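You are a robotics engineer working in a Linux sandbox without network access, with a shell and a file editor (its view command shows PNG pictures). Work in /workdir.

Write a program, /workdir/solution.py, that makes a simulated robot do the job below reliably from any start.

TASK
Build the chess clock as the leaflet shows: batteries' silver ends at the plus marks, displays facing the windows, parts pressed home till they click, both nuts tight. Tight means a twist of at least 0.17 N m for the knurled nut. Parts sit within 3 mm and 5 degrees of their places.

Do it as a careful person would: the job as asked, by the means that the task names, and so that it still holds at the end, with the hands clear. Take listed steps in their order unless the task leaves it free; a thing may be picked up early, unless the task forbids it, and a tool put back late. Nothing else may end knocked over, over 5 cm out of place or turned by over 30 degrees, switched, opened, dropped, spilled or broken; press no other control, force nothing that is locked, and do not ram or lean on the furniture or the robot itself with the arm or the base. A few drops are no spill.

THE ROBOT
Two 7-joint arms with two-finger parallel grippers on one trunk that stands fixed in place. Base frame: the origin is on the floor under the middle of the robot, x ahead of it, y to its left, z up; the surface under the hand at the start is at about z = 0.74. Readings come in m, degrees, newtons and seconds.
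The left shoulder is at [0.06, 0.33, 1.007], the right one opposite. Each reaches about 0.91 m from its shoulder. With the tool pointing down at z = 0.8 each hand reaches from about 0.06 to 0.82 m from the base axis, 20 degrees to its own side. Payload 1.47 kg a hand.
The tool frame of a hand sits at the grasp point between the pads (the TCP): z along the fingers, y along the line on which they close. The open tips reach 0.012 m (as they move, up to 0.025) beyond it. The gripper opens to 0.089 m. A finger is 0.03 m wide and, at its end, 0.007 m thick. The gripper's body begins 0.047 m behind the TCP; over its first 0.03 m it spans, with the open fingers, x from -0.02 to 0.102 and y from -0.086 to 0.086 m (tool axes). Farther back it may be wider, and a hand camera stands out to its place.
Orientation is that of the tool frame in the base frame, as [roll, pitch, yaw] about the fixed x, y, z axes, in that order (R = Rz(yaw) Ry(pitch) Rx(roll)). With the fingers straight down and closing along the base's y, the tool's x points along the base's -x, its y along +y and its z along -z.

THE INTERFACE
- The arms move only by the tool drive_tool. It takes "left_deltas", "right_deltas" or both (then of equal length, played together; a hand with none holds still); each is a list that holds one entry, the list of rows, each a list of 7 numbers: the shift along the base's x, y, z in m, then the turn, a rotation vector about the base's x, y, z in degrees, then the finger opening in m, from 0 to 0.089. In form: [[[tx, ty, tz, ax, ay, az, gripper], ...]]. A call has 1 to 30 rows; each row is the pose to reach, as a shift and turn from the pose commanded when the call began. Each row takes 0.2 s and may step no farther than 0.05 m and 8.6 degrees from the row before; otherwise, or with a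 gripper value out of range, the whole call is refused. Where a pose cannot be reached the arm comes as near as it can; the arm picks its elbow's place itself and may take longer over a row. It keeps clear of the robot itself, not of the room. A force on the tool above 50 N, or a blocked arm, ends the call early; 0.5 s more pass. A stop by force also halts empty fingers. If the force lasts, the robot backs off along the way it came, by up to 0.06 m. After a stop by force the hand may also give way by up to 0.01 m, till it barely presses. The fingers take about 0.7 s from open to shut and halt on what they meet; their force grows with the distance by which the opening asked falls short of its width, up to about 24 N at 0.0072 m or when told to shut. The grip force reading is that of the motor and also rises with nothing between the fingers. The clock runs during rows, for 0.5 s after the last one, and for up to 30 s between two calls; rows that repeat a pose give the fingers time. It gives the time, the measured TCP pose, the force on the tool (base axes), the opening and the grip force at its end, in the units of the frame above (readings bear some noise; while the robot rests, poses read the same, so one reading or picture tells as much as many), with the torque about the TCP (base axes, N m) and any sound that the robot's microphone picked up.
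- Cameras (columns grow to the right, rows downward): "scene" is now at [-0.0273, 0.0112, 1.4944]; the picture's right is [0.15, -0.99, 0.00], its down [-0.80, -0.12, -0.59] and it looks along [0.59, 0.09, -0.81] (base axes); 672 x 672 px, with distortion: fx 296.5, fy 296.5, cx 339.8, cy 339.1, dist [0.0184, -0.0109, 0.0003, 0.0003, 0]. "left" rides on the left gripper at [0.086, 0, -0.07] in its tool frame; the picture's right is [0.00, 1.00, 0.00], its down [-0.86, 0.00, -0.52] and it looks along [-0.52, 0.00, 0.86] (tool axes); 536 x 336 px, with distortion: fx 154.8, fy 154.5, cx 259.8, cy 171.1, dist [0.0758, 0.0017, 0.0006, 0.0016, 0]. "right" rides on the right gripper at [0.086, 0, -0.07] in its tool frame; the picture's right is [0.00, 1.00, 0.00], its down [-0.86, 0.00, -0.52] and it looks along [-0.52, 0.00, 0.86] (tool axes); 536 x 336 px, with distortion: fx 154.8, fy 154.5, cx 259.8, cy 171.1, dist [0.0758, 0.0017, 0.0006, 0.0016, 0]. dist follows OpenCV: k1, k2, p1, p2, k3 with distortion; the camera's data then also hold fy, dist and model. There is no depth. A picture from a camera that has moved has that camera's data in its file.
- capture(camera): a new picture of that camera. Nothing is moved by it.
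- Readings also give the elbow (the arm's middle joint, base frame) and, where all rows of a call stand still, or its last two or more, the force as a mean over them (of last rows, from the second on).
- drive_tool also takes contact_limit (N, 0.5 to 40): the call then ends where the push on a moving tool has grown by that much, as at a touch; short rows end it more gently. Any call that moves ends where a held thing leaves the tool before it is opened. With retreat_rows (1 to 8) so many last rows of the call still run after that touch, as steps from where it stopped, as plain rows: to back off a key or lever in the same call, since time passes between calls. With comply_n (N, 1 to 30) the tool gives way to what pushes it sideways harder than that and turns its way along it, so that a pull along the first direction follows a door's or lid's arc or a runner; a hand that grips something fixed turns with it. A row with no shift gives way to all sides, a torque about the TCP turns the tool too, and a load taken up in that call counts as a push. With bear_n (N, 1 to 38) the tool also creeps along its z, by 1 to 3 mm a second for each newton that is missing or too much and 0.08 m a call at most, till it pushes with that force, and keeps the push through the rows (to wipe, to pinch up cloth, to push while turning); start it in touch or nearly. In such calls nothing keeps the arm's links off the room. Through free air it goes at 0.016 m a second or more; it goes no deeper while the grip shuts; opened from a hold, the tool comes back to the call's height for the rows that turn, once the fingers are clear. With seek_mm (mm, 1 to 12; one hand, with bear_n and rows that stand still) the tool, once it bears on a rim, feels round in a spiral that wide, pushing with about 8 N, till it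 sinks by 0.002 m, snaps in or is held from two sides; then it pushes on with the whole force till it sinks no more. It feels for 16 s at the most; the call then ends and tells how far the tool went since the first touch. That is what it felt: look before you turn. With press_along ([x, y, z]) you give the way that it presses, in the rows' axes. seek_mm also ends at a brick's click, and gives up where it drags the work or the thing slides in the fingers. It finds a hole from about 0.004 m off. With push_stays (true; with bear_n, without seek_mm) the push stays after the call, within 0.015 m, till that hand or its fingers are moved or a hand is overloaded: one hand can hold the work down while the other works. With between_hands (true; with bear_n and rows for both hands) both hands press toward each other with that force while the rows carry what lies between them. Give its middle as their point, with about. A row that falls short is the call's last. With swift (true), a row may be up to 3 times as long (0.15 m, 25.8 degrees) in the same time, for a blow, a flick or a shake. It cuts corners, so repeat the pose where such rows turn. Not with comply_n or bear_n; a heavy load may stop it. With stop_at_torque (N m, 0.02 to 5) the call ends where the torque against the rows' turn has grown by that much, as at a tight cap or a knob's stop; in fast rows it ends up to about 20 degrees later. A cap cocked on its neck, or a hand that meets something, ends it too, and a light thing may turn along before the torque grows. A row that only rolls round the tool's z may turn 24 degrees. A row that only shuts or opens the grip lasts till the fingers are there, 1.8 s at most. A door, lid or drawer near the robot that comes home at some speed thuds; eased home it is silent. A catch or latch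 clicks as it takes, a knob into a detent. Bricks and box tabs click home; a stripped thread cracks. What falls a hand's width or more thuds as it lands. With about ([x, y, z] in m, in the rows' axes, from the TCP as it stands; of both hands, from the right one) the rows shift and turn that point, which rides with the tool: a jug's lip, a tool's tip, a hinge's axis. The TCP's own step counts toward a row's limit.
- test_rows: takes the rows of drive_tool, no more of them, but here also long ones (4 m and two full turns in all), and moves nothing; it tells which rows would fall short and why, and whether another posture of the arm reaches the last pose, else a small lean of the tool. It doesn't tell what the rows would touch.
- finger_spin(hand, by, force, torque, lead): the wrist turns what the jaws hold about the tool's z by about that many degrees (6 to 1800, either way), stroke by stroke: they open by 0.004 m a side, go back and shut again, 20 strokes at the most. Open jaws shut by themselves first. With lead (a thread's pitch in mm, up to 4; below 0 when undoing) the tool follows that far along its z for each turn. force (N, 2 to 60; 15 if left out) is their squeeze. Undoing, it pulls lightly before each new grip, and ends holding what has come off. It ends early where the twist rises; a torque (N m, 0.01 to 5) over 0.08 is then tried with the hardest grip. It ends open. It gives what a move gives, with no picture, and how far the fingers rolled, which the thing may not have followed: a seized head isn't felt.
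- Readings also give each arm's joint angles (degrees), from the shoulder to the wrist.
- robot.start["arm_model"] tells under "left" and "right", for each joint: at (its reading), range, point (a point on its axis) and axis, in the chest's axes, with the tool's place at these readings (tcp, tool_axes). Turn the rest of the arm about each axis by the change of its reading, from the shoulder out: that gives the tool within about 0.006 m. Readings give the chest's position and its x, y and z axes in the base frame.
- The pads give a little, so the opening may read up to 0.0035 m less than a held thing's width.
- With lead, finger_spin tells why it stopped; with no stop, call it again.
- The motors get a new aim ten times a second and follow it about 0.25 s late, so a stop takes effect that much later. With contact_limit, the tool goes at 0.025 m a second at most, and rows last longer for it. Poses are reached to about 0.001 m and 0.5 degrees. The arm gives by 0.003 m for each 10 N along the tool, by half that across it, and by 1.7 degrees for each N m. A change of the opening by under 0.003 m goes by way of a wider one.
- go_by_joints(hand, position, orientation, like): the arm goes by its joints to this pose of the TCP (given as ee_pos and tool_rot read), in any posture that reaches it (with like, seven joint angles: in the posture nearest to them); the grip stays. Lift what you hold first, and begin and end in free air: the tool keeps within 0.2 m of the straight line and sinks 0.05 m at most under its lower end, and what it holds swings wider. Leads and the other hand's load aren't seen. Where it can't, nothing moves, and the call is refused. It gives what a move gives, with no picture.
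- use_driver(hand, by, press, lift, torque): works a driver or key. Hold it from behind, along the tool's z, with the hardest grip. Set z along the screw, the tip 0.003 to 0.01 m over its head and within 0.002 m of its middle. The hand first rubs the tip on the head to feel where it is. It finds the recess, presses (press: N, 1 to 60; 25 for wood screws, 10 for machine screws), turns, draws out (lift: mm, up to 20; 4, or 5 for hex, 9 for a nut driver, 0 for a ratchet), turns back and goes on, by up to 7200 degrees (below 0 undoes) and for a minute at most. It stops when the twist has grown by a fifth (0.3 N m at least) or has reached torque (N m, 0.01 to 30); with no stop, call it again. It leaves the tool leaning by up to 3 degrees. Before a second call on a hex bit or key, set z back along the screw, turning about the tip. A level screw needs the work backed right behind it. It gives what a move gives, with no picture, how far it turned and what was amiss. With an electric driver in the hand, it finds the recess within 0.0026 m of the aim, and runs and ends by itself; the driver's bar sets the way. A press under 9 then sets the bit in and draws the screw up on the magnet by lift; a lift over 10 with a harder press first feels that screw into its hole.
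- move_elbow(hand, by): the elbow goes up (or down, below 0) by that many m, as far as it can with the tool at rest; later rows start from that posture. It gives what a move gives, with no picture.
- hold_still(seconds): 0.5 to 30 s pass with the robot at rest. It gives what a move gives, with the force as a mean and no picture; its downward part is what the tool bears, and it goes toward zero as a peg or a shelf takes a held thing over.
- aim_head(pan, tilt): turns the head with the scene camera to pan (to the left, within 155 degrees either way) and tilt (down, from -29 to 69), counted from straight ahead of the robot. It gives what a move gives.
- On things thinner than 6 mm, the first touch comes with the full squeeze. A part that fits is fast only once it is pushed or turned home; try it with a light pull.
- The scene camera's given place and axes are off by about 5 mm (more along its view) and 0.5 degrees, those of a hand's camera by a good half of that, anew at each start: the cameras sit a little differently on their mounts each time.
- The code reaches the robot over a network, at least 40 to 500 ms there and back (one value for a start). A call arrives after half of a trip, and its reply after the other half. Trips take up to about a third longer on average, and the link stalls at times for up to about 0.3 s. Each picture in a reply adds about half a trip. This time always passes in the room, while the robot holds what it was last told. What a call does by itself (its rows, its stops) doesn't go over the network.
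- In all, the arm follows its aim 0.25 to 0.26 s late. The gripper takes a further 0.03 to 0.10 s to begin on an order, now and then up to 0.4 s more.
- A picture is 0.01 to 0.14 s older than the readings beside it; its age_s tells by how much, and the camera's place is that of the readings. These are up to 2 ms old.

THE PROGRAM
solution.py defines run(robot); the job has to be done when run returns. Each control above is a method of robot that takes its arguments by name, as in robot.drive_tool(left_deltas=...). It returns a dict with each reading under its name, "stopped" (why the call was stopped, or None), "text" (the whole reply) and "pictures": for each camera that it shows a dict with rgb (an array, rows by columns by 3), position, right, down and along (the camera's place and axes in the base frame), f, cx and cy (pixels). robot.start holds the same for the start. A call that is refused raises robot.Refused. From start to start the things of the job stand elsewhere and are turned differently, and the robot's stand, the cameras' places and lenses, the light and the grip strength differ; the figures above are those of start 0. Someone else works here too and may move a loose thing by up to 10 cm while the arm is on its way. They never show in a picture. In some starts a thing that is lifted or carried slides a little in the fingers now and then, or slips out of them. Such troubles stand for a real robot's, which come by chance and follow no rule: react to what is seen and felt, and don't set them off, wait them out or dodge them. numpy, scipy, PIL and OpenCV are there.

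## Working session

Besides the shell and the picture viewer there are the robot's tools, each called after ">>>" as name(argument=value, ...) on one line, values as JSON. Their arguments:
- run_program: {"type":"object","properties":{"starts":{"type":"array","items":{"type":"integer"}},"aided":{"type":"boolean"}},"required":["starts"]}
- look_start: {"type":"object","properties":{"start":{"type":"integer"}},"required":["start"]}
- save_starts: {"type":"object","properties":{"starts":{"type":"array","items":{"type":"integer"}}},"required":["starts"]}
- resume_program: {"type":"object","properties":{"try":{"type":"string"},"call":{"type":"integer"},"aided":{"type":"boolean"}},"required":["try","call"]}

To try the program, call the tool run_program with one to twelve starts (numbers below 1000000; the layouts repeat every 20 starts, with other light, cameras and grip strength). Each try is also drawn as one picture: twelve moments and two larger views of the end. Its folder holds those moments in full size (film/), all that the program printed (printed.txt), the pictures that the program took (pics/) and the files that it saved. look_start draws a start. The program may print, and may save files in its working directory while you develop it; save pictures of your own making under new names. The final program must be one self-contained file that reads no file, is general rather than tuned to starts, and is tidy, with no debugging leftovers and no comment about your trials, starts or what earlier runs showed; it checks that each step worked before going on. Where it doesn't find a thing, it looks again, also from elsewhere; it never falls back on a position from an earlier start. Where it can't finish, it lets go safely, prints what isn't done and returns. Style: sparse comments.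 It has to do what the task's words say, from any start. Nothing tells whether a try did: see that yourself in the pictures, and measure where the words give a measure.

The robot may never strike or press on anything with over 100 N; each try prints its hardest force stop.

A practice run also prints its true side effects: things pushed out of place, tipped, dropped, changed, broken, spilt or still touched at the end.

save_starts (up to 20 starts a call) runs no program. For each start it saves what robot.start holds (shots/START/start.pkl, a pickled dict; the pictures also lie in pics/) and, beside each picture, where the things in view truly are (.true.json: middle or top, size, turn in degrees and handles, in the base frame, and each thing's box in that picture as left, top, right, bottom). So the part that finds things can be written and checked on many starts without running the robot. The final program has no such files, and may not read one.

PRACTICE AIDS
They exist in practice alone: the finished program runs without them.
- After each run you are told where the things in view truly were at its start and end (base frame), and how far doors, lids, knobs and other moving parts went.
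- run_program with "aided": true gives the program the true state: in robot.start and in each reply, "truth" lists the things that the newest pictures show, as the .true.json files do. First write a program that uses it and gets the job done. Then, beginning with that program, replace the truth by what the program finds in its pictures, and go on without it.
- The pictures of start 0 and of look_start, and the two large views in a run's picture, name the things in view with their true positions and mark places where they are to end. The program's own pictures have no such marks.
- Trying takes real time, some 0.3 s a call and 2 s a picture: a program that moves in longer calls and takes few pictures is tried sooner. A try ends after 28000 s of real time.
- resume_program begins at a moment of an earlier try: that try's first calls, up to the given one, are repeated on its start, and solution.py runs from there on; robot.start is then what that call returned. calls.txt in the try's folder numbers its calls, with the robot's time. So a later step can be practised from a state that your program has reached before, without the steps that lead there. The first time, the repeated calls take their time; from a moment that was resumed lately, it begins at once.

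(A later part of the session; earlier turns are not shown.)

```bash
cd /workdir && ls -la . src ex keep runs 2>/dev/null | head -120 && cat build.sh lg
```

```text
.:
total 116
drwxr-xr-x 10 agent agent  4096 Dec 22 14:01 .
drwxr-xr-x 22 root  root   4096 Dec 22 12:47 ..
-rwxr-xr-x  1 agent agent   278 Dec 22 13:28 build.sh
drwxr-xr-x  2 agent agent  4096 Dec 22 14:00 ex
drwxr-xr-x  9 agent agent  4096 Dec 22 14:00 keep
-rwxr-xr-x  1 agent agent   564 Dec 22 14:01 lg
drwxr-xr-x  2 agent agent  4096 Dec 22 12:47 pics
drwxr-xr-x 24 agent agent  4096 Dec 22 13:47 runs
drwxr-xr-x 22 agent agent  4096 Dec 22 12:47 shots
-rw-r--r--  1 agent agent 59840 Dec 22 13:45 solution.py
drwxr-xr-x  2 agent agent  4096 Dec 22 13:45 src
drwxr-xr-x  3 agent agent  4096 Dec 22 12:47 start0
-rw-r--r--  1 agent agent  3738 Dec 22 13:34 tl.py
drwxr-xr-x  2 agent agent  4096 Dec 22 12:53 v

ex:
total 100
drwxr-xr-x  2 agent agent 4096 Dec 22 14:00 .
drwxr-xr-x 10 agent agent 4096 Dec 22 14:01 ..
-rw-r--r--  1 agent agent  705 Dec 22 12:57 ba0.py
-rw-r--r--  1 agent agent 2190 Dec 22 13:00 ba1.pkl
-rw-r--r--  1 agent agent 4077 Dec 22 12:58 ba1.py
-rw-r--r--  1 agent agent 2190 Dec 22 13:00 ba1_a.pkl
-rw-r--r--  1 agent agent 2236 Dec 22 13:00 ba1_b.pkl
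-rw-r--r--  1 agent agent 1829 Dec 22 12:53 base.py
-rw-r--r--  1 agent agent 3438 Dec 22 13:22 dims.py
-rw-r--r--  1 agent agent  873 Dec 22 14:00 drift.py
-rw-r--r--  1 agent agent 1116 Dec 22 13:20 pv.py
-rw-r--r--  1 agent agent  510 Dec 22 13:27 reach.py
-rw-r--r--  1 agent agent 1068 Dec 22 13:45 replay.py
-rw-r--r--  1 agent agent 1307 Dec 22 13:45 shows.py
-rw-r--r--  1 agent agent 1355 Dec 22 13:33 t_cal.py
-rw-r--r--  1 agent agent 1754 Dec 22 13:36 t_cal2.py
-rw-r--r--  1 agent agent  744 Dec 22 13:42 t_chart.py
-rw-r--r--  1 agent agent 2234 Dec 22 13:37 t_dims.py
-rw-r--r--  1 agent agent 1960 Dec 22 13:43 t_flip.py
-rw-r--r--  1 agent agent  839 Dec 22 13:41 t_plan.py
-rw-r--r--  1 agent agent 1436 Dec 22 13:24 t_scene.py
-rw-r--r--  1 agent agent 1503 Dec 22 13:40 t_surv.py
-rw-r--r--  1 agent agent 1085 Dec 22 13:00 top.py
-rw-r--r--  1 agent agent 5894 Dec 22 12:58 vis0.py

keep:
total 36
drwxr-xr-x  9 agent agent 4096 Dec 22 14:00 .
drwxr-xr-x 10 agent agent 4096 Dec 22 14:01 ..
drwxr-xr-x  2 agent agent 4096 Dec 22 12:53 004
drwxr-xr-x  2 agent agent 4096 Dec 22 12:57 005a
drwxr-xr-x  2 agent agent 4096 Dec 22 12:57 005b
drwxr-xr-x  2 agent agent 4096 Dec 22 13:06 006
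drwxr-xr-x  2 agent agent 4096 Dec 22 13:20 008
drwxr-xr-x 14 agent agent 4096 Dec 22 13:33 009
drwxr-xr-x  5 agent agent 4096 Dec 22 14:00 010

runs:
total 96
drwxr-xr-x 24 agent agent 4096 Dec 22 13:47 .
drwxr-xr-x 10 agent agent 4096 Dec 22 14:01 ..
drwxr-xr-x  4 agent agent 4096 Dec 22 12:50 003_start0
drwxr-xr-x  4 agent agent 4096 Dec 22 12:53 004_start11
drwxr-xr-x  4 agent agent 4096 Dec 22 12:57 005_start23
drwxr-xr-x  4 agent agent 4096 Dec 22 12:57 005_start3
drwxr-xr-x  4 agent agent 4096 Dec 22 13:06 006_start4
drwxr-xr-x  4 agent agent 4096 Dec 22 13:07 007_start4
drwxr-xr-x  4 agent agent 4096 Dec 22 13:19 008_start24
drwxr-xr-x  4 agent agent 4096 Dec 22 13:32 009_start0
drwxr-xr-x  4 agent agent 4096 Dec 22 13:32 009_start12
drwxr-xr-x  4 agent agent 4096 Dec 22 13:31 009_start13
drwxr-xr-x  4 agent agent 4096 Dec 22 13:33 009_start15
drwxr-xr-x  4 agent agent 4096 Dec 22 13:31 009_start16
drwxr-xr-x  4 agent agent 4096 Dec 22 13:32 009_start18
drwxr-xr-x  4 agent agent 4096 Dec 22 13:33 009_start19
drwxr-xr-x  4 agent agent 4096 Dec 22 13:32 009_start2
drwxr-xr-x  4 agent agent 4096 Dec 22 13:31 009_start5
drwxr-xr-x  4 agent agent 4096 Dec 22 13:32 009_start7
drwxr-xr-x  4 agent agent 4096 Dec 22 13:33 009_start8
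drwxr-xr-x  4 agent agent 4096 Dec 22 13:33 009_start9
drwxr-xr-x  4 agent agent 4096 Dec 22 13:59 010_start0
drwxr-xr-x  4 agent agent 4096 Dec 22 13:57 010_start15
drwxr-xr-x  4 agent agent 4096 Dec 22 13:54 010_start8

src:
total 80
drwxr-xr-x  2 agent agent  4096 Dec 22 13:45 .
drwxr-xr-x 10 agent agent  4096 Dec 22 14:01 ..
-rw-r--r--  1 agent agent  6937 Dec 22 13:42 a_geometry.py
-rw-r--r--  1 agent agent  3897 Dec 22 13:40 b_models.py
-rw-r--r--  1 agent agent 11239 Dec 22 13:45 c_vision.py
-rw-r--r--  1 agent agent 10081 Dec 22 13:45 d_world.py
-rw-r--r--  1 agent agent  4681 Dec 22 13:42 e_robot.py
-rw-r--r--  1 agent agent  3717 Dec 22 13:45 f_plan.py
-rw-r--r--  1 agent agent 16865 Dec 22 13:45 g_job.py
-rw-r--r--  1 agent agent  2423 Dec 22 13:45 z_debug.py
# notes
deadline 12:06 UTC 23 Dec
#!/bin/bash
# ./build.sh -> dev build ; ./build.sh final -> stripped
cd /workdir
if [ "$1" = final ]; then cat src/[a-y]_*.py | grep -v '#dbg$' > solution.py; else cat src/*.py > solution.py; fi
python3 -c "import ast;ast.parse(open('solution.py').read())" && wc -l solution.py
#!/bin/bash
# lg DIR [exclude regex]: compact log
grep -v "${2:-option\|  view\|track\|orient\|found\|looked}" $1/log.txt | sed -e 's/stopped in row \([0-9]*\) ([a-z]* hand): /ST\1 /; s/the force on the tool changed by as much as was asked/touch/; s/; the commanded pose now lies on the row.s line, as far along as the tool got//; s/; the commanded pose is now the measured one/ =meas/; s/the [a-z]* tool went since the first touch/went/; s/it sank and bears again, or is held from two sides/sank/; s/drive_ //; s/contact_limit/cl/; s/  */ /g' | cut -c1-${W:-260}
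```

```bash
cd /workdir && cat src/a_geometry.py src/b_models.py
```

```text
"""Builds the chess clock kit: finds each part with the cameras, fits it and checks the fit."""
from dataclasses import dataclass
from functools import lru_cache
from itertools import product
from operator import itemgetter

import cv2
import numpy as np
from scipy.spatial.transform import Rotation

MM = 1e-3
UP = np.array([0.0, 0.0, 1.0])


class Trouble(Exception):
    """A step did not work out."""


# ---------------------------------------------------------------- poses (4 x 4 matrices)

def pose(at=(0, 0, 0), yaw=0.0, pitch=0.0, roll=0.0):
    T = np.eye(4)
    T[:3, :3] = Rotation.from_euler('xyz', [roll, pitch, yaw], degrees=True).as_matrix()
    T[:3, 3] = at
    return T


def shift(x=0.0, y=0.0, z=0.0):
    T = np.eye(4)
    T[:3, 3] = x, y, z
    return T


def twist(v):
    T = shift(*v[:3])
    T[:3, :3] = Rotation.from_rotvec(v[3:]).as_matrix()
    return T


def turned(T, rotvec, about=None):
    about = T[:3, 3] if about is None else about
    return twist([*about, *rotvec]) @ shift(*-about) @ T


def carry(T, points):
    return np.asarray(points) @ T[:3, :3].T + T[:3, 3]


def rotvec_of(T):
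    return Rotation.from_matrix(T[:3, :3]).as_rotvec()


def yaw_of(T):
    return np.degrees(np.arctan2(T[1, 0] - T[0, 1], T[0, 0] + T[1, 1]))


def tilt_of(T):
    return np.degrees(np.arccos(np.clip(T[2, 2], -1, 1)))


def wrap(angle, period=360.0):
    return (angle + period / 2) % period - period / 2


def norm(v):
    return np.linalg.norm(v, axis=-1)


def unit(v):
    return v / (norm(v)[..., None] + 1e-12)


inv = np.linalg.inv
first = itemgetter(0)
SAME = np.eye(4)
DOWN = pose(pitch=180)


# ---------------------------------------------------------------- solid models

COLOURS = dict(table=(150, 150, 150), green=(42, 92, 64), black=(42, 41, 42), white=(220, 220, 212),
               steel=(140, 135, 122), blue=(40, 60, 140), wood=(205, 165, 108), rack=(150, 105, 62),
               brass=(135, 96, 24), red=(215, 48, 40), yellow=(225, 190, 45), lcd=(112, 113, 90),
               hole=(10, 10, 10), groove=(12, 32, 20))
MATERIALS = list(COLOURS)
RGB = np.array(list(COLOURS.values()), float)


def box(material, x, y, low, high, size_x, size_y):
    return material, -1, (x, y, (low + high) / 2), (size_x, size_y, high - low)


def disc(material, x, y, low, high, diameter):
    return material, 2, (x, y, (low + high) / 2), (diameter, diameter, high - low)


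def rod(material, begin, end, z, diameter):
    return material, 0, ((begin + end) / 2, 0, z), (end - begin, diameter, diameter)


class Shape:
    """A union of boxes and cylinders, given in mm."""

    def __init__(self, *solids):
        self.material = [MATERIALS.index(s[0]) for s in solids]
        self.axis = [s[1] for s in solids]
        self.centre = np.array([s[2] for s in solids]) * MM
        self.half = np.array([s[3] for s in solids]) * MM / 2
        self.low = (self.centre - self.half).min(0)
        self.high = (self.centre + self.half).max(0)
        self.middle = (self.low + self.high) / 2
        self.radius = norm(self.high - self.low) / 2
        self.corners = np.array(list(product(*zip(self.low, self.high))))
        self.step = float(np.clip(self.radius / 30, 0.6 * MM, 2 * MM))
        edges = [e for i in range(len(solids)) for e in self._edges(i)]
        self.points, self.tangents = (np.concatenate(e) for e in zip(*edges))

    def _line(self, i, axis, through):
        n = int(2 * self.half[i, axis] / self.step)
        u = np.tile(np.roll([0.0, *through], axis), (n, 1))
        u[:, axis] = np.linspace(-1, 1, n + 2)[1:-1]
        return self.centre[i] + self.half[i] * u, np.tile(np.eye(3)[axis], (n, 1))

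    def _edges(self, i):
        axis = self.axis[i]
        if axis < 0:
            return [self._line(i, a, through) for a in range(3) for through in product((-1, 1), repeat=2)]
        n = max(12, int(2 * np.pi * self.half[i, 1] / self.step))
        t = np.arange(n) * 2 * np.pi / n
        along = np.roll(np.stack([0 * t, -np.sin(t), np.cos(t)], 1), axis, 1)
        rims = [np.roll(np.stack([0 * t + end, np.cos(t), np.sin(t)], 1), axis, 1) for end in (-1, 1)]
        return [(self.centre[i] + self.half[i] * rim, along) for rim in rims]

    def outline(self, eye):
        """Points and directions of all edges, with the flanks of cylinders as seen from eye."""
        edges = [(self.points, self.tangents)]
        for i, axis in enumerate(self.axis):
            a, b = np.roll(eye - self.centre[i], -axis)[1:]
            if axis >= 0 and np.hypot(a, b) > self.half[i, 1]:
                for side in (-1, 1):
                    t = np.arctan2(b, a) + side * np.arccos(self.half[i, 1] / np.hypot(a, b))
                    edges.append(self._line(i, axis, (np.cos(t), np.sin(t))))
        return [np.concatenate(e) for e in zip(*edges)]

    def cast(self, eye, rays):
        """For each ray, how far along it the shape is met, and the material there."""
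        def slab(low, high, d):
            a, b = (low - eye)[:, None] / d, (high - eye)[:, None] / d
            return np.minimum(a, b).max(0), np.maximum(a, b).min(0)

        depth, material = np.full(len(rays), np.inf), np.zeros(len(rays), int)
        d = np.where(np.abs(rays) < 1e-12, 1e-12, rays).T
        enter, leave = slab(self.low, self.high, d)
        near = np.nonzero((enter <= leave) & (leave > 0))[0]
        d = d[:, near]
        for m, axis, centre, half in zip(self.material if len(near) else (), self.axis, self.centre, self.half):
            enter, leave = slab(centre - half, centre + half, d)
            if axis >= 0:
                across, offset = np.delete(d, axis, 0), np.delete(eye - centre, axis)
                a, b = (across ** 2).sum(0), offset @ across
                root = np.sqrt(np.maximum(b * b - a * (offset @ offset - half[1] ** 2), 0))
                enter, leave = np.maximum(enter, (-b - root) / a), np.minimum(leave, (-b + root) / a)
            hit = (enter < leave) & (enter > 0) & (enter < depth[near])
            depth[near[hit]], material[near[hit]] = enter[hit], m
        return depth, material

    def distance(self, points):
        """The least distance from the points to the solids' bounding boxes; below 0 inside."""
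        points = points[((points > self.low - 0.02) & (points < self.high + 0.02)).all(1)]
        q = np.abs(points[:, None] - self.centre) - self.half
        return (norm(np.maximum(q, 0)) + np.minimum(q.max(2), 0)).min(initial=0.02)


def cast(bodies, eye, rays):
    """Like Shape.cast for a list of (shape, pose); also gives the index of the body met."""
    depth, material, body = np.full(len(rays), np.inf), np.zeros(len(rays), int), np.full(len(rays), -1)
    for i, (shape, T) in enumerate(bodies):
        d, m = shape.cast(carry(inv(T), eye), rays @ T[:3, :3])
        nearer = d < depth
        depth[nearer], material[nearer], body[nearer] = d[nearer], m[nearer], i
    return depth, material, body


# ---------------------------------------------------------------- the kit
# Each origin is the middle of the underside. The board's x points from the windows to the studs.

SIDES = (1, -1)
STEMS = ((30, 0), (-30, 0), (0, 52), (0, -52))


def board_solids():
    yield box('green', 0, 0, 4, 10, 89.7, 183.7)
    yield box('black', 0, 24, 10, 18, 16, 16)
    yield box('hole', 0, 24, 18, 18.01, 8.6, 8.6)
    yield box('black', 0, -14, 10, 18, 18, 24)
    for x, y in STEMS:
        yield box('black', x, y, 10, 52, 10, 10)
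        yield disc('white', x, y, 52, 74, 6.4)
    for s in SIDES:
        yield box('black', -30, 44 * s, 10, 18, 8, 38)
        yield box('hole', -30, 44 * s, 18, 18.01, 2.2, 32.6)
        yield box('hole', 6.3 * s, -14, 18, 18.01, 1.9, 19.2)
        yield box('black', 27.5, 42 * s, 10, 12, 8, 52)
        yield disc('steel', 40, 87 * s, 60, 74, 6)
        for e in SIDES:
            yield box('green', 38 * e, 85 * s, 10, 60, 13.7, 13.7)
            yield box('groove', 39 * e, 80.49 * s, 10, 60.01, 4.7, 5)
            yield box('groove', 33.24 * e, 86 * s, 10, 60.01, 4.5, 4.7)
            yield box('steel', 27.5, 42 * s + 26.8 * e, 23.9, 24, 11, 2)
            yield box('white', 13, 42 * s + 22 * e, 10, 10.2, 2.3, 8.5)
            for x in (19.3, 35.7):
                yield box('groove', x, 42 * s + 17 * e, 10, 18, 1.2, 5.5)


def button_shape(colour, diameter):
    return Shape(disc(colour, 0, 0, 0, 14, diameter), disc(colour, 0, 0, 14, 16, diameter - 3.5))


BOARD = Shape(*board_solids())
BUZZER = Shape(box('black', 0, 0, 0, 6, 8, 8), disc('black', 0, 0, 6, 16.2, 15), disc('white', 0, 0, 16.2, 16.4, 2.6))
TIMER = Shape(box('blue', 0, 0, 8, 10, 24, 16), box('black', 0, 0, 10, 13.2, 12, 9.5),
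              *(box('black', 0, 6.3 * s, 5.6, 8, 20, 2.4) for s in SIDES),
              *(box('brass', 0, 6.3 * s, 0, 5.6, 18.6, 1) for s in SIDES))
BATTERY = Shape(rod('blue', -25.2, 9.9, 7, 14), rod('steel', 9.9, 24.1, 7, 14), rod('steel', 24.1, 25.2, 7, 5))
DISPLAY = Shape(box('black', 0, 0, 6, 38, 52, 7), box('lcd', 0, -3.5, 10.5, 35, 48, 0.2),
                box('brass', 0, 0, 0, 6, 32, 1.6))
LONG_PANEL = Shape(box('wood', 0, 0, 0, 50, 163, 4))
SHORT_PANEL = Shape(box('wood', 0, 0, 0, 50, 69.6, 4))
WINDOW_PANEL = Shape(box('wood', 0, 0, 0, 13, 163, 4), box('wood', 0, 0, 37, 50, 163, 4),
                     box('wood', 0, 0, 13, 37, 42, 4), *(box('wood', 74.25 * s, 0, 13, 37, 14.5, 4) for s in SIDES))
TOP_PANEL = Shape(box('wood', 0, 0, 0, 5, 194, 100), box('wood', 0, 0, 5, 19, 34, 12),
                  *(disc('hole', y, x, 5, 5.01, 9.1) for x, y in STEMS),
                  *(disc('hole', 87 * s, 40, 5, 5.01, 7.3) for s in SIDES))
NUT = Shape(disc('brass', 0, 0, 0, 5, 15), disc('brass', 0, 0, 5, 13, 24.4), disc('hole', 0, 0, 13, 13.01, 6.5))
RACK = Shape(box('rack', 0, -0.5, 0, 16, 190, 125))
STAND = Shape(box('rack', 0, 0, 0, 9, 160, 36))


def tip_reach(opening):
    """How far the finger tips stand beyond the TCP."""
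    return np.sqrt(0.055 ** 2 - (opening / 2 - 0.009) ** 2) - 0.030


@lru_cache(maxsize=None)
def _gripper(width):
    tip = tip_reach(width * MM) / MM
    solids = [box('white', 7, 0, -160, -47, 66, 106), box('black', 78, 0, -112, -74, 80, 36),
              box('black', -42, 0, -120, -80, 40, 50)]
    for s in SIDES:
        solids += [box('black', 0, s * (width / 2 + 3.6), tip - 43, tip, 30.6, 7.2),
                   box('black', 0, s * (width / 2 + 10.4), tip - 43, tip - 7, 18, 6.4),
                   box('black', 0, s * (width / 2 + 10), tip - 76, tip - 43, 30, 16),
                   box('black', 0, s * (width / 2 + 25), tip - 76, tip - 52, 18, 20),
                   box('black', 0, s * (width / 2.6 + 43), tip - 100, tip - 62, 18, 22)]
    return Shape(*solids)


def gripper(opening):
    return _gripper(round(opening / MM))


CAMERA_CASE = Shape(box('black', 94, 0, -104, -58, 46, 36))
```

```bash
cd /workdir && cat src/c_vision.py src/d_world.py
```

```text
# ---------------------------------------------------------------- pictures

GREY, BLACK, GREEN, BLUE, RED, WARM, WHITE, HIDDEN = range(8)
HUE = np.array([dict(green=GREEN, groove=GREEN, black=BLACK, hole=BLACK, white=WHITE, blue=BLUE, red=RED, wood=WARM,
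                     rack=WARM, brass=WARM, yellow=WARM).get(m, GREY) for m in MATERIALS])


class View:
    """A picture. mount is the camera's running correction, robot the robot's bodies in sight."""

    def __init__(self, picture, mount, robot):
        self.image = picture['rgb'].astype(np.float32)
        self.lens = np.array([[picture['f'], 0, picture['cx']],
                              [0, picture.get('fy', picture['f']), picture['cy']], [0, 0, 1]])
        self.distortion = np.array(picture.get('dist', np.zeros(5)), float)
        self.given = shift(*picture['position'])
        axes = np.stack([picture['right'], picture['down'], picture['along']], 1)
        self.given[:3, :3] = Rotation.from_matrix(axes).as_matrix()
        self.mount, self.robot = mount, robot
        self.grey = commonest_grey(self.image[:len(self.image) * 2 // 3:3, ::3].reshape(-1, 3), np.full(3, 150.0))

    @property
    def camera(self):
        return self.given @ twist(self.mount)

    @property
    def eye(self):
        return self.camera[:3, 3]

    def pixels(self, points):
        q = carry(inv(self.camera), points)
        x, y = (q[..., i] / np.maximum(q[..., 2], 1e-3) for i in (0, 1))
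        k1, k2, p1, p2, _ = self.distortion
        r2 = np.minimum(x * x + y * y, 4)
        k = 1 + k1 * r2 + k2 * r2 * r2
        bent = np.stack([x * k + 2 * p1 * x * y + p2 * (r2 + 2 * x * x),
                         y * k + p1 * (r2 + 2 * y * y) + 2 * p2 * x * y], -1)
        return np.clip(bent * self.lens.diagonal()[:2] + self.lens[:2, 2], -1e4, 1e4)

    def inside(self, uv, margin=2):
        return ((uv > margin) & (uv < np.array(self.image.shape[1::-1]) - 1 - margin)).all(-1)

    def colours(self, uv):
        grid = uv.astype(np.float32).reshape(len(uv), -1, 2)
        rgb = cv2.remap(self.image, grid, None, cv2.INTER_CUBIC, borderMode=cv2.BORDER_REPLICATE)
        return rgb.reshape(*uv.shape[:-1], 3)

    def sees(self, points, bodies=()):
        free = cast([*bodies, *self.robot], self.eye, points - self.eye)[0] > 0.997
        return free & self.inside(self.pixels(points))

    def brightness(self, points, bodies):
        """The mean brightness of those points that are in sight, relative to the table's."""
        points = points[self.sees(points, bodies)]
        return (self.colours(self.pixels(points)) / self.grey).mean() if len(points) else np.nan


def commonest_grey(rgb, guess):
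    ratio = rgb / guess
    rgb = rgb[(ratio.min(1) > 0.72 * ratio.max(1)) & (ratio.min(1) > 0.5)]
    if len(rgb) < 50:
        return guess
    grey = np.median(rgb, 0)
    for _ in range(3):
        apart = norm(rgb - grey)
        grey = rgb[apart <= np.median(apart)].mean(0)
    return grey


def hues(rgb):
    """Names colours that are given relative to the table's."""
    r, g, b = np.moveaxis(rgb, -1, 0)
    tests = [(g - r > 0.2 * g + 0.02) & (g > b), (b - r > 0.25 * b + 0.06) & (b > g), r - g > 0.4 * r + 0.08,
             r - b > 0.22 * r + 0.09, rgb.max(-1) < 0.56, rgb.min(-1) > 1.2]
    return np.select(tests, [GREEN, BLUE, RED, WARM, BLACK, WHITE], GREY)


def tone(rgb):
    """A colour with most of its brightness taken out."""
    level = np.log(np.abs(rgb) + 8)
    return level - 0.8 * level.mean(-1, keepdims=True)


class Plan:
    """A square of a level plane as one view shows it, with known bodies blanked out."""

    def __init__(self, view, centre, radius, cell, known=()):
        self.view, self.cell = view, cell
        ticks = np.arange(-int(radius / cell), int(radius / cell) + 1) * cell
        self.grid = centre + np.stack(np.meshgrid(ticks, ticks, [0.0], indexing='ij'), -1)[:, :, 0]
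        uv = view.pixels(self.grid)
        shown = view.inside(uv) & (self.render(view.robot) == 0)
        rgb = view.colours(uv)
        self.rgb = rgb / commonest_grey(rgb[shown & (norm(self.grid - centre) < 0.2)], view.grey)
        self.known = self.render(known) > 0
        self.every_hue = np.where(shown, hues(self.rgb), HIDDEN)
        self.hue = np.where(self.known, HIDDEN, self.every_hue)

    def render(self, bodies):
        eye = self.view.eye
        return cast(bodies, eye, self.grid.reshape(-1, 3) - eye)[1].reshape(self.grid.shape[:2])

    def prefers(self, these, those):
        """From 1 to -1: whether the colours suit these or those bodies, where they differ."""
        a, b = self.render(these), self.render(those)
        differ = (a != b) & (self.hue != HIDDEN)
        seen, a, b = (tone(c[differ]) for c in (self.rgb * RGB[0], RGB[a], RGB[b]))
        return ((norm(seen - b) - norm(seen - a)) / norm(a - b)).sum() / (differ.sum() + 3)

    def match(self, bodies, key):
        """How well the bodies suit the picture when shifted; gives the best score and shift."""
        eye, origin, size = self.view.eye, self.grid[0, 0], len(self.grid)
        rays = np.concatenate([carry(T, s.corners) for s, T in bodies]) - eye
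        if rays[:, 2].max() > -0.01:
            return -1.0, np.zeros(3)
        cells = (eye + rays * (origin[2] - eye[2]) / rays[:, 2:] - origin)[:, :2] / self.cell
        low, high = np.floor(cells.min(0)).astype(int) - 4, np.ceil(cells.max(0)).astype(int) + 5
        if (high - low).max() > size:
            return -1.0, np.zeros(3)
        cells = np.stack(np.mgrid[low[0]:high[0], low[1]:high[1], :1], -1)[:, :, 0]
        depth, material, _ = cast(bodies, eye, origin + cells.reshape(-1, 3) * self.cell - eye)
        solid = np.isfinite(depth).reshape(cells.shape[:2])
        hue = HUE[material].reshape(solid.shape)
        rim = cv2.dilate(solid.astype(np.uint8), np.ones((7, 7), np.uint8)).astype(bool) & (hue == GREY)
        area = max((hue != GREY).sum(), 1)
        templates = {h: (hue == h) / area for h in {key, *np.unique(hue)} - {GREY}}
        templates[key] -= 0.7 * rim / max(rim.sum(), 1)
        templates[HIDDEN] = 0.4 * (hue != GREY) / area
        total = sum(cv2.matchTemplate((self.hue == h).astype(np.float32), t.astype(np.float32), cv2.TM_CCORR)
                    for h, t in templates.items())
        best = np.unravel_index(total.argmax(), total.shape)
        return float(total[best]), np.append(best - low, 0) * self.cell

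    def blobs(self, key):
        """The middle, area and colour of each patch of that hue that no known body explains."""
        label = cv2.connectedComponents((self.every_hue == key).astype(np.uint8))[1]
        masks = (label == i for i in np.nonzero(np.bincount(label.ravel()) >= 4)[0] if i)
        return [(self.grid[m].mean(0), m.sum() * self.cell ** 2, np.median(self.rgb[m], 0))
                for m in masks if self.known[m].mean() < 0.4]


# ---------------------------------------------------------------- fitting models to edges

def find_edges(view, bodies, others, reach):
    """Pairs the bodies' visible outline with picture edges up to reach pixels away."""
    eye, scene = view.eye, [*bodies, *others, *view.robot]
    outlines = [(*s.outline(carry(inv(T), eye)), T) for s, T in bodies]
    points = np.concatenate([carry(T, p) for p, _, T in outlines])
    tangents = np.concatenate([t @ T[:3, :3].T for _, t, T in outlines])
    keep = view.inside(view.pixels(points), reach + 2)
    keep[keep] = cast(scene, eye, points[keep] - eye)[0] > 0.997
    points, tangents = points[keep], tangents[keep]

    uv = view.pixels(points)
    slope = np.stack([view.pixels(points + e * 1e-5) - uv for e in np.eye(3)], 2) / 1e-5
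    along = np.einsum('nij,nj->ni', slope, tangents)
    normal = unit(along[:, ::-1] * (-1, 1))
    gradient = np.einsum('ni,nij->nj', normal, slope)
    pixel = gradient / (norm(gradient)[:, None] ** 2 + 1e-9)
    flanks = np.concatenate([points + k * pixel - eye for k in (-1.5, -0.15, 0.15, 1.5)])
    _, material, body = (a.reshape(4, -1) for a in cast(scene, eye, flanks))
    contrast = RGB[material[2]] - RGB[material[1]]
    keep = ((material[0] == material[1]) & (material[2] == material[3]) & (norm(contrast) > 1)
            & (norm(along) > 0.3 * norm(gradient)))
    if not keep.any():
        return np.zeros((0, 3)), np.zeros((0, 3)), np.zeros(0), np.zeros(0)

    steps = np.arange(-reach - 1, reach + 1.1, 0.5)
    profile = view.colours(uv[keep, None] + steps[:, None] * normal[keep, None]) * (150 / view.grey)
    rise = np.einsum('nsc,nc->ns', profile[:, 2:] - profile[:, :-2], unit(contrast[keep]))
    before, here, after = rise[:, :-2], rise[:, 1:-1], rise[:, 2:]
    peaks = np.where((here >= before) & (here >= after), here, 0)
    best = np.arange(len(rise)), (peaks * (1 - 0.3 * np.abs(steps[2:-2]) / reach)).argmax(1)
    bend = np.minimum(before[best] - 2 * here[best] + after[best], -1e-6)
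    offset = steps[2:-2][best[1]] + np.clip(0.25 * (before[best] - after[best]) / bend, -0.25, 0.25)
    return points[keep], gradient[keep], offset, np.clip((peaks[best] - 3) / 12, 0, 1)


@dataclass
class Fit:
    pose: np.ndarray
    support: float      # the share of the outline that lies on an edge
    count: int


def fit(members, start, shots, slack, reaches=(4, 3, 2, 2), mounts=()):
    """Moves a rigid group of (shape, place in the group) until its outline lies on the pictures' edges.

    A shot is (view, frame, other bodies); the pose is relative to the frame. slack is the expected
    error along and about the frame's axes, in m and degrees. Camera mounts listed are corrected too.
    """
    T, moved = start, np.zeros(6)
    middle = np.mean([carry(place, s.middle) for s, place in members], 0)
    scale = np.array([*slack[:3], *np.radians(slack[3:]), *[0.004, 0.004, 0.004, 0.007, 0.007, 0.007] * len(mounts)])
    for reach in reaches:
        rows, offsets, weights = [], [], []
        for view, frame, others in shots:
            bodies = [(s, frame @ T @ place) for s, place in members]
            points, gradient, offset, weight = find_edges(view, bodies, others, reach)
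            lever = np.cross(points - carry(frame @ T, middle), gradient)
            row = [gradient @ frame[:3, :3], lever @ frame[:3, :3]]
            for mount in mounts:
                axes = -view.camera[:3, :3] * (mount is view.mount)
                row += [gradient @ axes, np.cross(points - view.eye, gradient) @ axes]
            rows.append(np.hstack(row) * scale)
            offsets.append(offset)
            weights.append(weight)
        J, offset, weight = np.concatenate(rows), np.concatenate(offsets), np.concatenate(weights)
        trust = 0.5 * weight / (1 + (offset / max(0.5, reach - 2)) ** 2)
        state = np.concatenate([moved, *mounts]) / np.maximum(scale, 1e-9)
        covariance = inv(J.T @ (J * trust[:, None]) + np.eye(len(scale)))
        change = covariance @ (J.T @ (trust * offset) - state) * scale
        moved += change[:6]
        T = shift(*change[:3]) @ turned(T, change[3:6], carry(T, middle))
        for i, mount in enumerate(mounts, 1):
            mount += change[6 * i:6 * i + 6]
    return Fit(T, ((np.abs(offset) < 0.8) & (weight > 0.15)).sum() / max(len(offset), 1), len(offset))


# ---------------------------------------------------------------- what is on the table

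@dataclass(frozen=True)
class Kind:
    shape: Shape
    hue: int
    symmetry: int = 360     # the turn after which it looks the same; 0 if round
    width: float = 0        # mm between the pads
    pinch: float = 0        # mm from its underside up to where it is held
    bite: float = 0         # mm that the finger tips reach beyond that
    floor: float = 0        # mm from its underside up to the lowest place for a finger
    depth: float = 0        # mm from first touching its place to being home
    offsets: tuple = (0,)   # mm along it where it may be held


KINDS = {
    'board': Kind(BOARD, GREEN),
    'rack': Kind(RACK, WARM),
    'stand': Kind(STAND, WARM),
    'buzzer': Kind(BUZZER, BLACK, 0, 15, 12.5, 5, 7, 6),
    'timer': Kind(TIMER, BLUE, 180, 16, 9, 2.4, 6.2, 5.6),
    'battery': Kind(BATTERY, BLUE, 360, 14, 7, 2.6, 2, 12),
    'display': Kind(DISPLAY, BLACK, 360, 7, 30, 9, 15, 6),
    'window panel': Kind(WINDOW_PANEL, WARM, 180, 4, 46, 4.5, 41.5, 50, (24, -24)),
    'long panel': Kind(LONG_PANEL, WARM, 180, 4, 42, 8, 25, 50, (25, -25, 40, -40)),
    'short panel': Kind(SHORT_PANEL, WARM, 180, 4, 42, 8, 25, 50),
    'top panel': Kind(TOP_PANEL, WARM, 360, 12, 13, 6, 6.5, 14),
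    'nut': Kind(NUT, WARM, 0, 25, 9, 4.5, 2, 9),
    'yellow button': Kind(button_shape('yellow', 17), WARM, 0, 17, 9, 5, 2, 8),
    'red button': Kind(button_shape('red', 17), RED, 0, 17, 9, 5, 2, 8),
    'black button': Kind(button_shape('black', 30), BLACK, 0, 30, 9, 5, 2, 8),
    'white button': Kind(button_shape('white', 30), WHITE, 0, 30, 9, 5, 2, 8),
}
HOLDS = {
    'rack': [('window panel', 0, 0, 4), ('long panel', 0, 50, 4), ('short panel', 52, -50, 4),
             ('short panel', -52, -50, 4)],
    'stand': [('display', 43, 0, 3), ('display', -43, 0, 3)],
}
LOOSE = ['top panel', 'battery', 'battery', 'timer', 'black button', 'buzzer', 'white button', 'red button',
         'nut', 'nut', 'yellow button']
ON_TABLE = np.array([0.01, 0.01, 0, 0, 0, 10])


class Thing:
    """place is relative to what carries it, if anything does, and None while it is not found."""

    def __init__(self, name, carrier=None, place=None):
        self.name, self.kind, self.shape = name, KINDS[name], KINDS[name].shape
        self.large = self.shape.radius > 0.05
        self.carrier, self.place = carrier, place

    @property
    def pose(self):
        if self.carrier is None or self.place is None:
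            return self.place
        return None if self.carrier.pose is None else self.carrier.pose @ self.place

    @property
    def middle(self):
        return carry(self.pose, self.shape.middle)

    def put(self, carrier, place):
        self.carrier, self.place = carrier, place


class Table:
    def __init__(self):
        self.z = 0.74
        self.board = Thing('board')
        self.things = [self.board]
        for name, parts in HOLDS.items():
            holder = Thing(name)
            self.things += [holder] + [Thing(n, holder, shift(*np.array(at) * MM)) for n, *at in parts]
        self.things += [Thing(name) for name in LOOSE]
        self.surface = self.inland = self.bare = self.walls = None

    def bodies(self, *without):
        return [(t.shape, t.pose) for t in self.things
                if t.pose is not None and t not in without and t.carrier not in without]

    def members(self, thing, T=SAME):
        return [(thing.shape, T)] + [(t.shape, T @ t.place) for t in self.things if t.carrier is thing]

    def missing(self):
        return [t for t in self.things if t.place is None]

    def locate(self, view, thing, guesses, radius):
        """The best score and pose for the thing, from guesses that are up to radius off."""
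        size, middle = thing.shape.radius, thing.shape.middle
        centre = np.array([*carry(guesses[0], middle)[:2], self.z + 0.008])
        cell = max(size / 36, norm(centre - view.eye) / view.lens[0, 0] * 0.55)
        plan = Plan(view, centre, radius + 1.7 * size + 8 * cell + 0.01, cell, self.bodies(thing))

        def trial(T, turn=0):
            T = turned(T, np.radians(turn) * UP, carry(T, middle))
            score, move = plan.match(self.members(thing, T), thing.kind.hue)
            return score, shift(*move) @ T

        best = max(map(trial, guesses), key=first)
        if len(guesses) > 1:
            best = max((trial(best[1], turn) for turn in (0, -3, 3, -6, 6)), key=first)
        return best

    def refine(self, view, thing, T):
        return fit(self.members(thing), T, [(view, SAME, self.bodies(thing))], ON_TABLE)

    def orient(self, view, thing):
        """Turns the thing end for end if its colours suit the view better that way."""
        pivot = thing.shape.centre[0]
        half_turn = turned(SAME, np.pi * UP, pivot)
        cell = 0.7 * norm(thing.middle - view.eye) / view.lens[0, 0]
        plan = Plan(view, carry(thing.pose, pivot), 1.6 * thing.shape.radius, cell, self.bodies(thing, thing.carrier or thing))
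        lead = plan.prefers(self.members(thing, thing.pose), self.members(thing, thing.pose @ half_turn))
        _log('  orient', thing.name, round(lead, 2))  #dbg
        if lead < 0:
            thing.place = thing.place @ half_turn

    def track(self, view, thing):
        """Measures a thing that stands on the table anew; tells whether it is about where it was."""
        score, T = self.locate(view, thing, [thing.pose], 0.01)
        result = self.refine(view, thing, T)
        _log('track', thing.name, round(score, 2), round(result.support, 2), result.count, _d(inv(thing.pose) @ result.pose))  #dbg
        _show(view, self.members(thing, result.pose), self.bodies(thing), thing.name)  #dbg
        found = score > 0.45 and result.support > 0.45
        if found:
            thing.place = result.pose
        return found

    def in_sight(self, view, thing):
        return view.sees(carry(thing.pose, thing.shape.points[::5]), self.bodies(thing)).mean()

    def search(self, view, centre, radius, wanted, close=True):
        """Looks in one view for the wanted things."""
        plan = Plan(view, np.array([*centre[:2], self.z + 0.008]), radius, 0.002 if close else 0.004, self.bodies())
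        options = []
        for thing in {t.name: t for t in wanted}.values():
            kind, size = thing.kind, np.sort(thing.shape.high - thing.shape.low)
            for spot, area, rgb in plan.blobs(kind.hue):
                if 0.25 < area / (size[1] * size[2]) < 4 and tint_suits(thing, rgb) and (not close or self.holds(spot)):
                    guesses = [pose([*spot[:2], self.z], yaw) for yaw in range(0, kind.symmetry or 1, 12)]
                    score, T = self.locate(view, thing, guesses, 0.5 * thing.shape.radius)
                    if score > 0.58:
                        result = self.refine(view, thing, T)
                        _log('  option', thing.name, round(score, 2), round(result.support, 2), spot[:2].round(3))  #dbg
                        options.append(((score + result.support) / 2 if close else score, result.pose, thing.name, spot))
        taken = []
        for score, T, name, spot in sorted(options, key=first, reverse=True):
            thing = next((t for t in wanted if t.name == name and t.place is None), None)
            if thing and (score > 0.68 or not close) and all(norm(spot - s) > 0.012 for s in taken):
                _log('found', thing.name, round(score, 2), T[:2, 3].round(3), round(yaw_of(T)), round(tilt_of(T)))  #dbg
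                thing.put(None, T)
                for part in self.things:
                    if thing in (part, part.carrier) and part.kind.symmetry == 360:
                        self.orient(view, part)
                taken.append(spot)

    def update(self, view, centre, radius):
        """Checks the things around centre against a close view, and looks there for missing ones."""
        for thing in self.things:
            if thing.carrier is None and thing.place is not None:
                if norm(thing.middle - centre) < radius + thing.shape.radius / 2 and self.in_sight(view, thing) > 0.7:
                    if not self.track(view, thing):
                        thing.place = None
        for large in (True, False):
            wanted = [t for t in self.missing() if t.large == large]
            if wanted:
                self.search(view, centre, 0.2, wanted)

    def holds(self, spot):
        apart = norm(self.surface[:, :2] - spot[:2])
        return apart.min() < 0.01 and self.inland[apart.argmin()] > 0.008

    def chart(self, view):
        """Maps the table top around the board, and takes what bounds it at the far side for walls."""
        plan = Plan(view, self.board.pose[:3, 3], 0.8, 0.004, self.bodies())
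        r, g, b = np.moveaxis(cv2.blur(plan.rgb, (3, 3)), -1, 0)
        even = cv2.morphologyEx(g, cv2.MORPH_GRADIENT, square(3)) < 0.07
        bare = (plan.hue != HIDDEN) & even & (np.abs(r - b) < 0.08 * g) & (g > 0.7) & (g < 1.4)
        bare = cv2.morphologyEx(bare.astype(np.uint8), cv2.MORPH_OPEN, square(4))
        covered = cv2.dilate(bare, square(5)) | cv2.dilate(plan.known.astype(np.uint8), square(9))
        outline = max(cv2.findContours(covered, cv2.RETR_EXTERNAL, cv2.CHAIN_APPROX_NONE)[0], key=cv2.contourArea)
        top = cv2.drawContours(np.zeros_like(bare), [outline], -1, 1, -1)
        top = cv2.morphologyEx(top, cv2.MORPH_CLOSE, square(25))
        inland = cv2.distanceTransform(top, cv2.DIST_L2, 3) * plan.cell
        on = top[::2, ::2] > 0
        self.surface, self.inland, self.bare = (a[::2, ::2][on] for a in (plan.grid, inland, bare > 0))
        self.walls = plan.grid[:-1][top[:-1] > top[1:]]
        self.top, self.plan, self.baremap = top, plan, bare  #dbg


def square(size):
    return np.ones((size, size), np.uint8)


def tint_suits(thing, rgb):
    """Tells yellow plastic from brass."""
    yellowness = rgb[1] / rgb[0] - 0.25 * rgb[2] / rgb[0]
    return {'yellow button': yellowness > 0.72, 'nut': yellowness < 0.76}.get(thing.name, True)
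```

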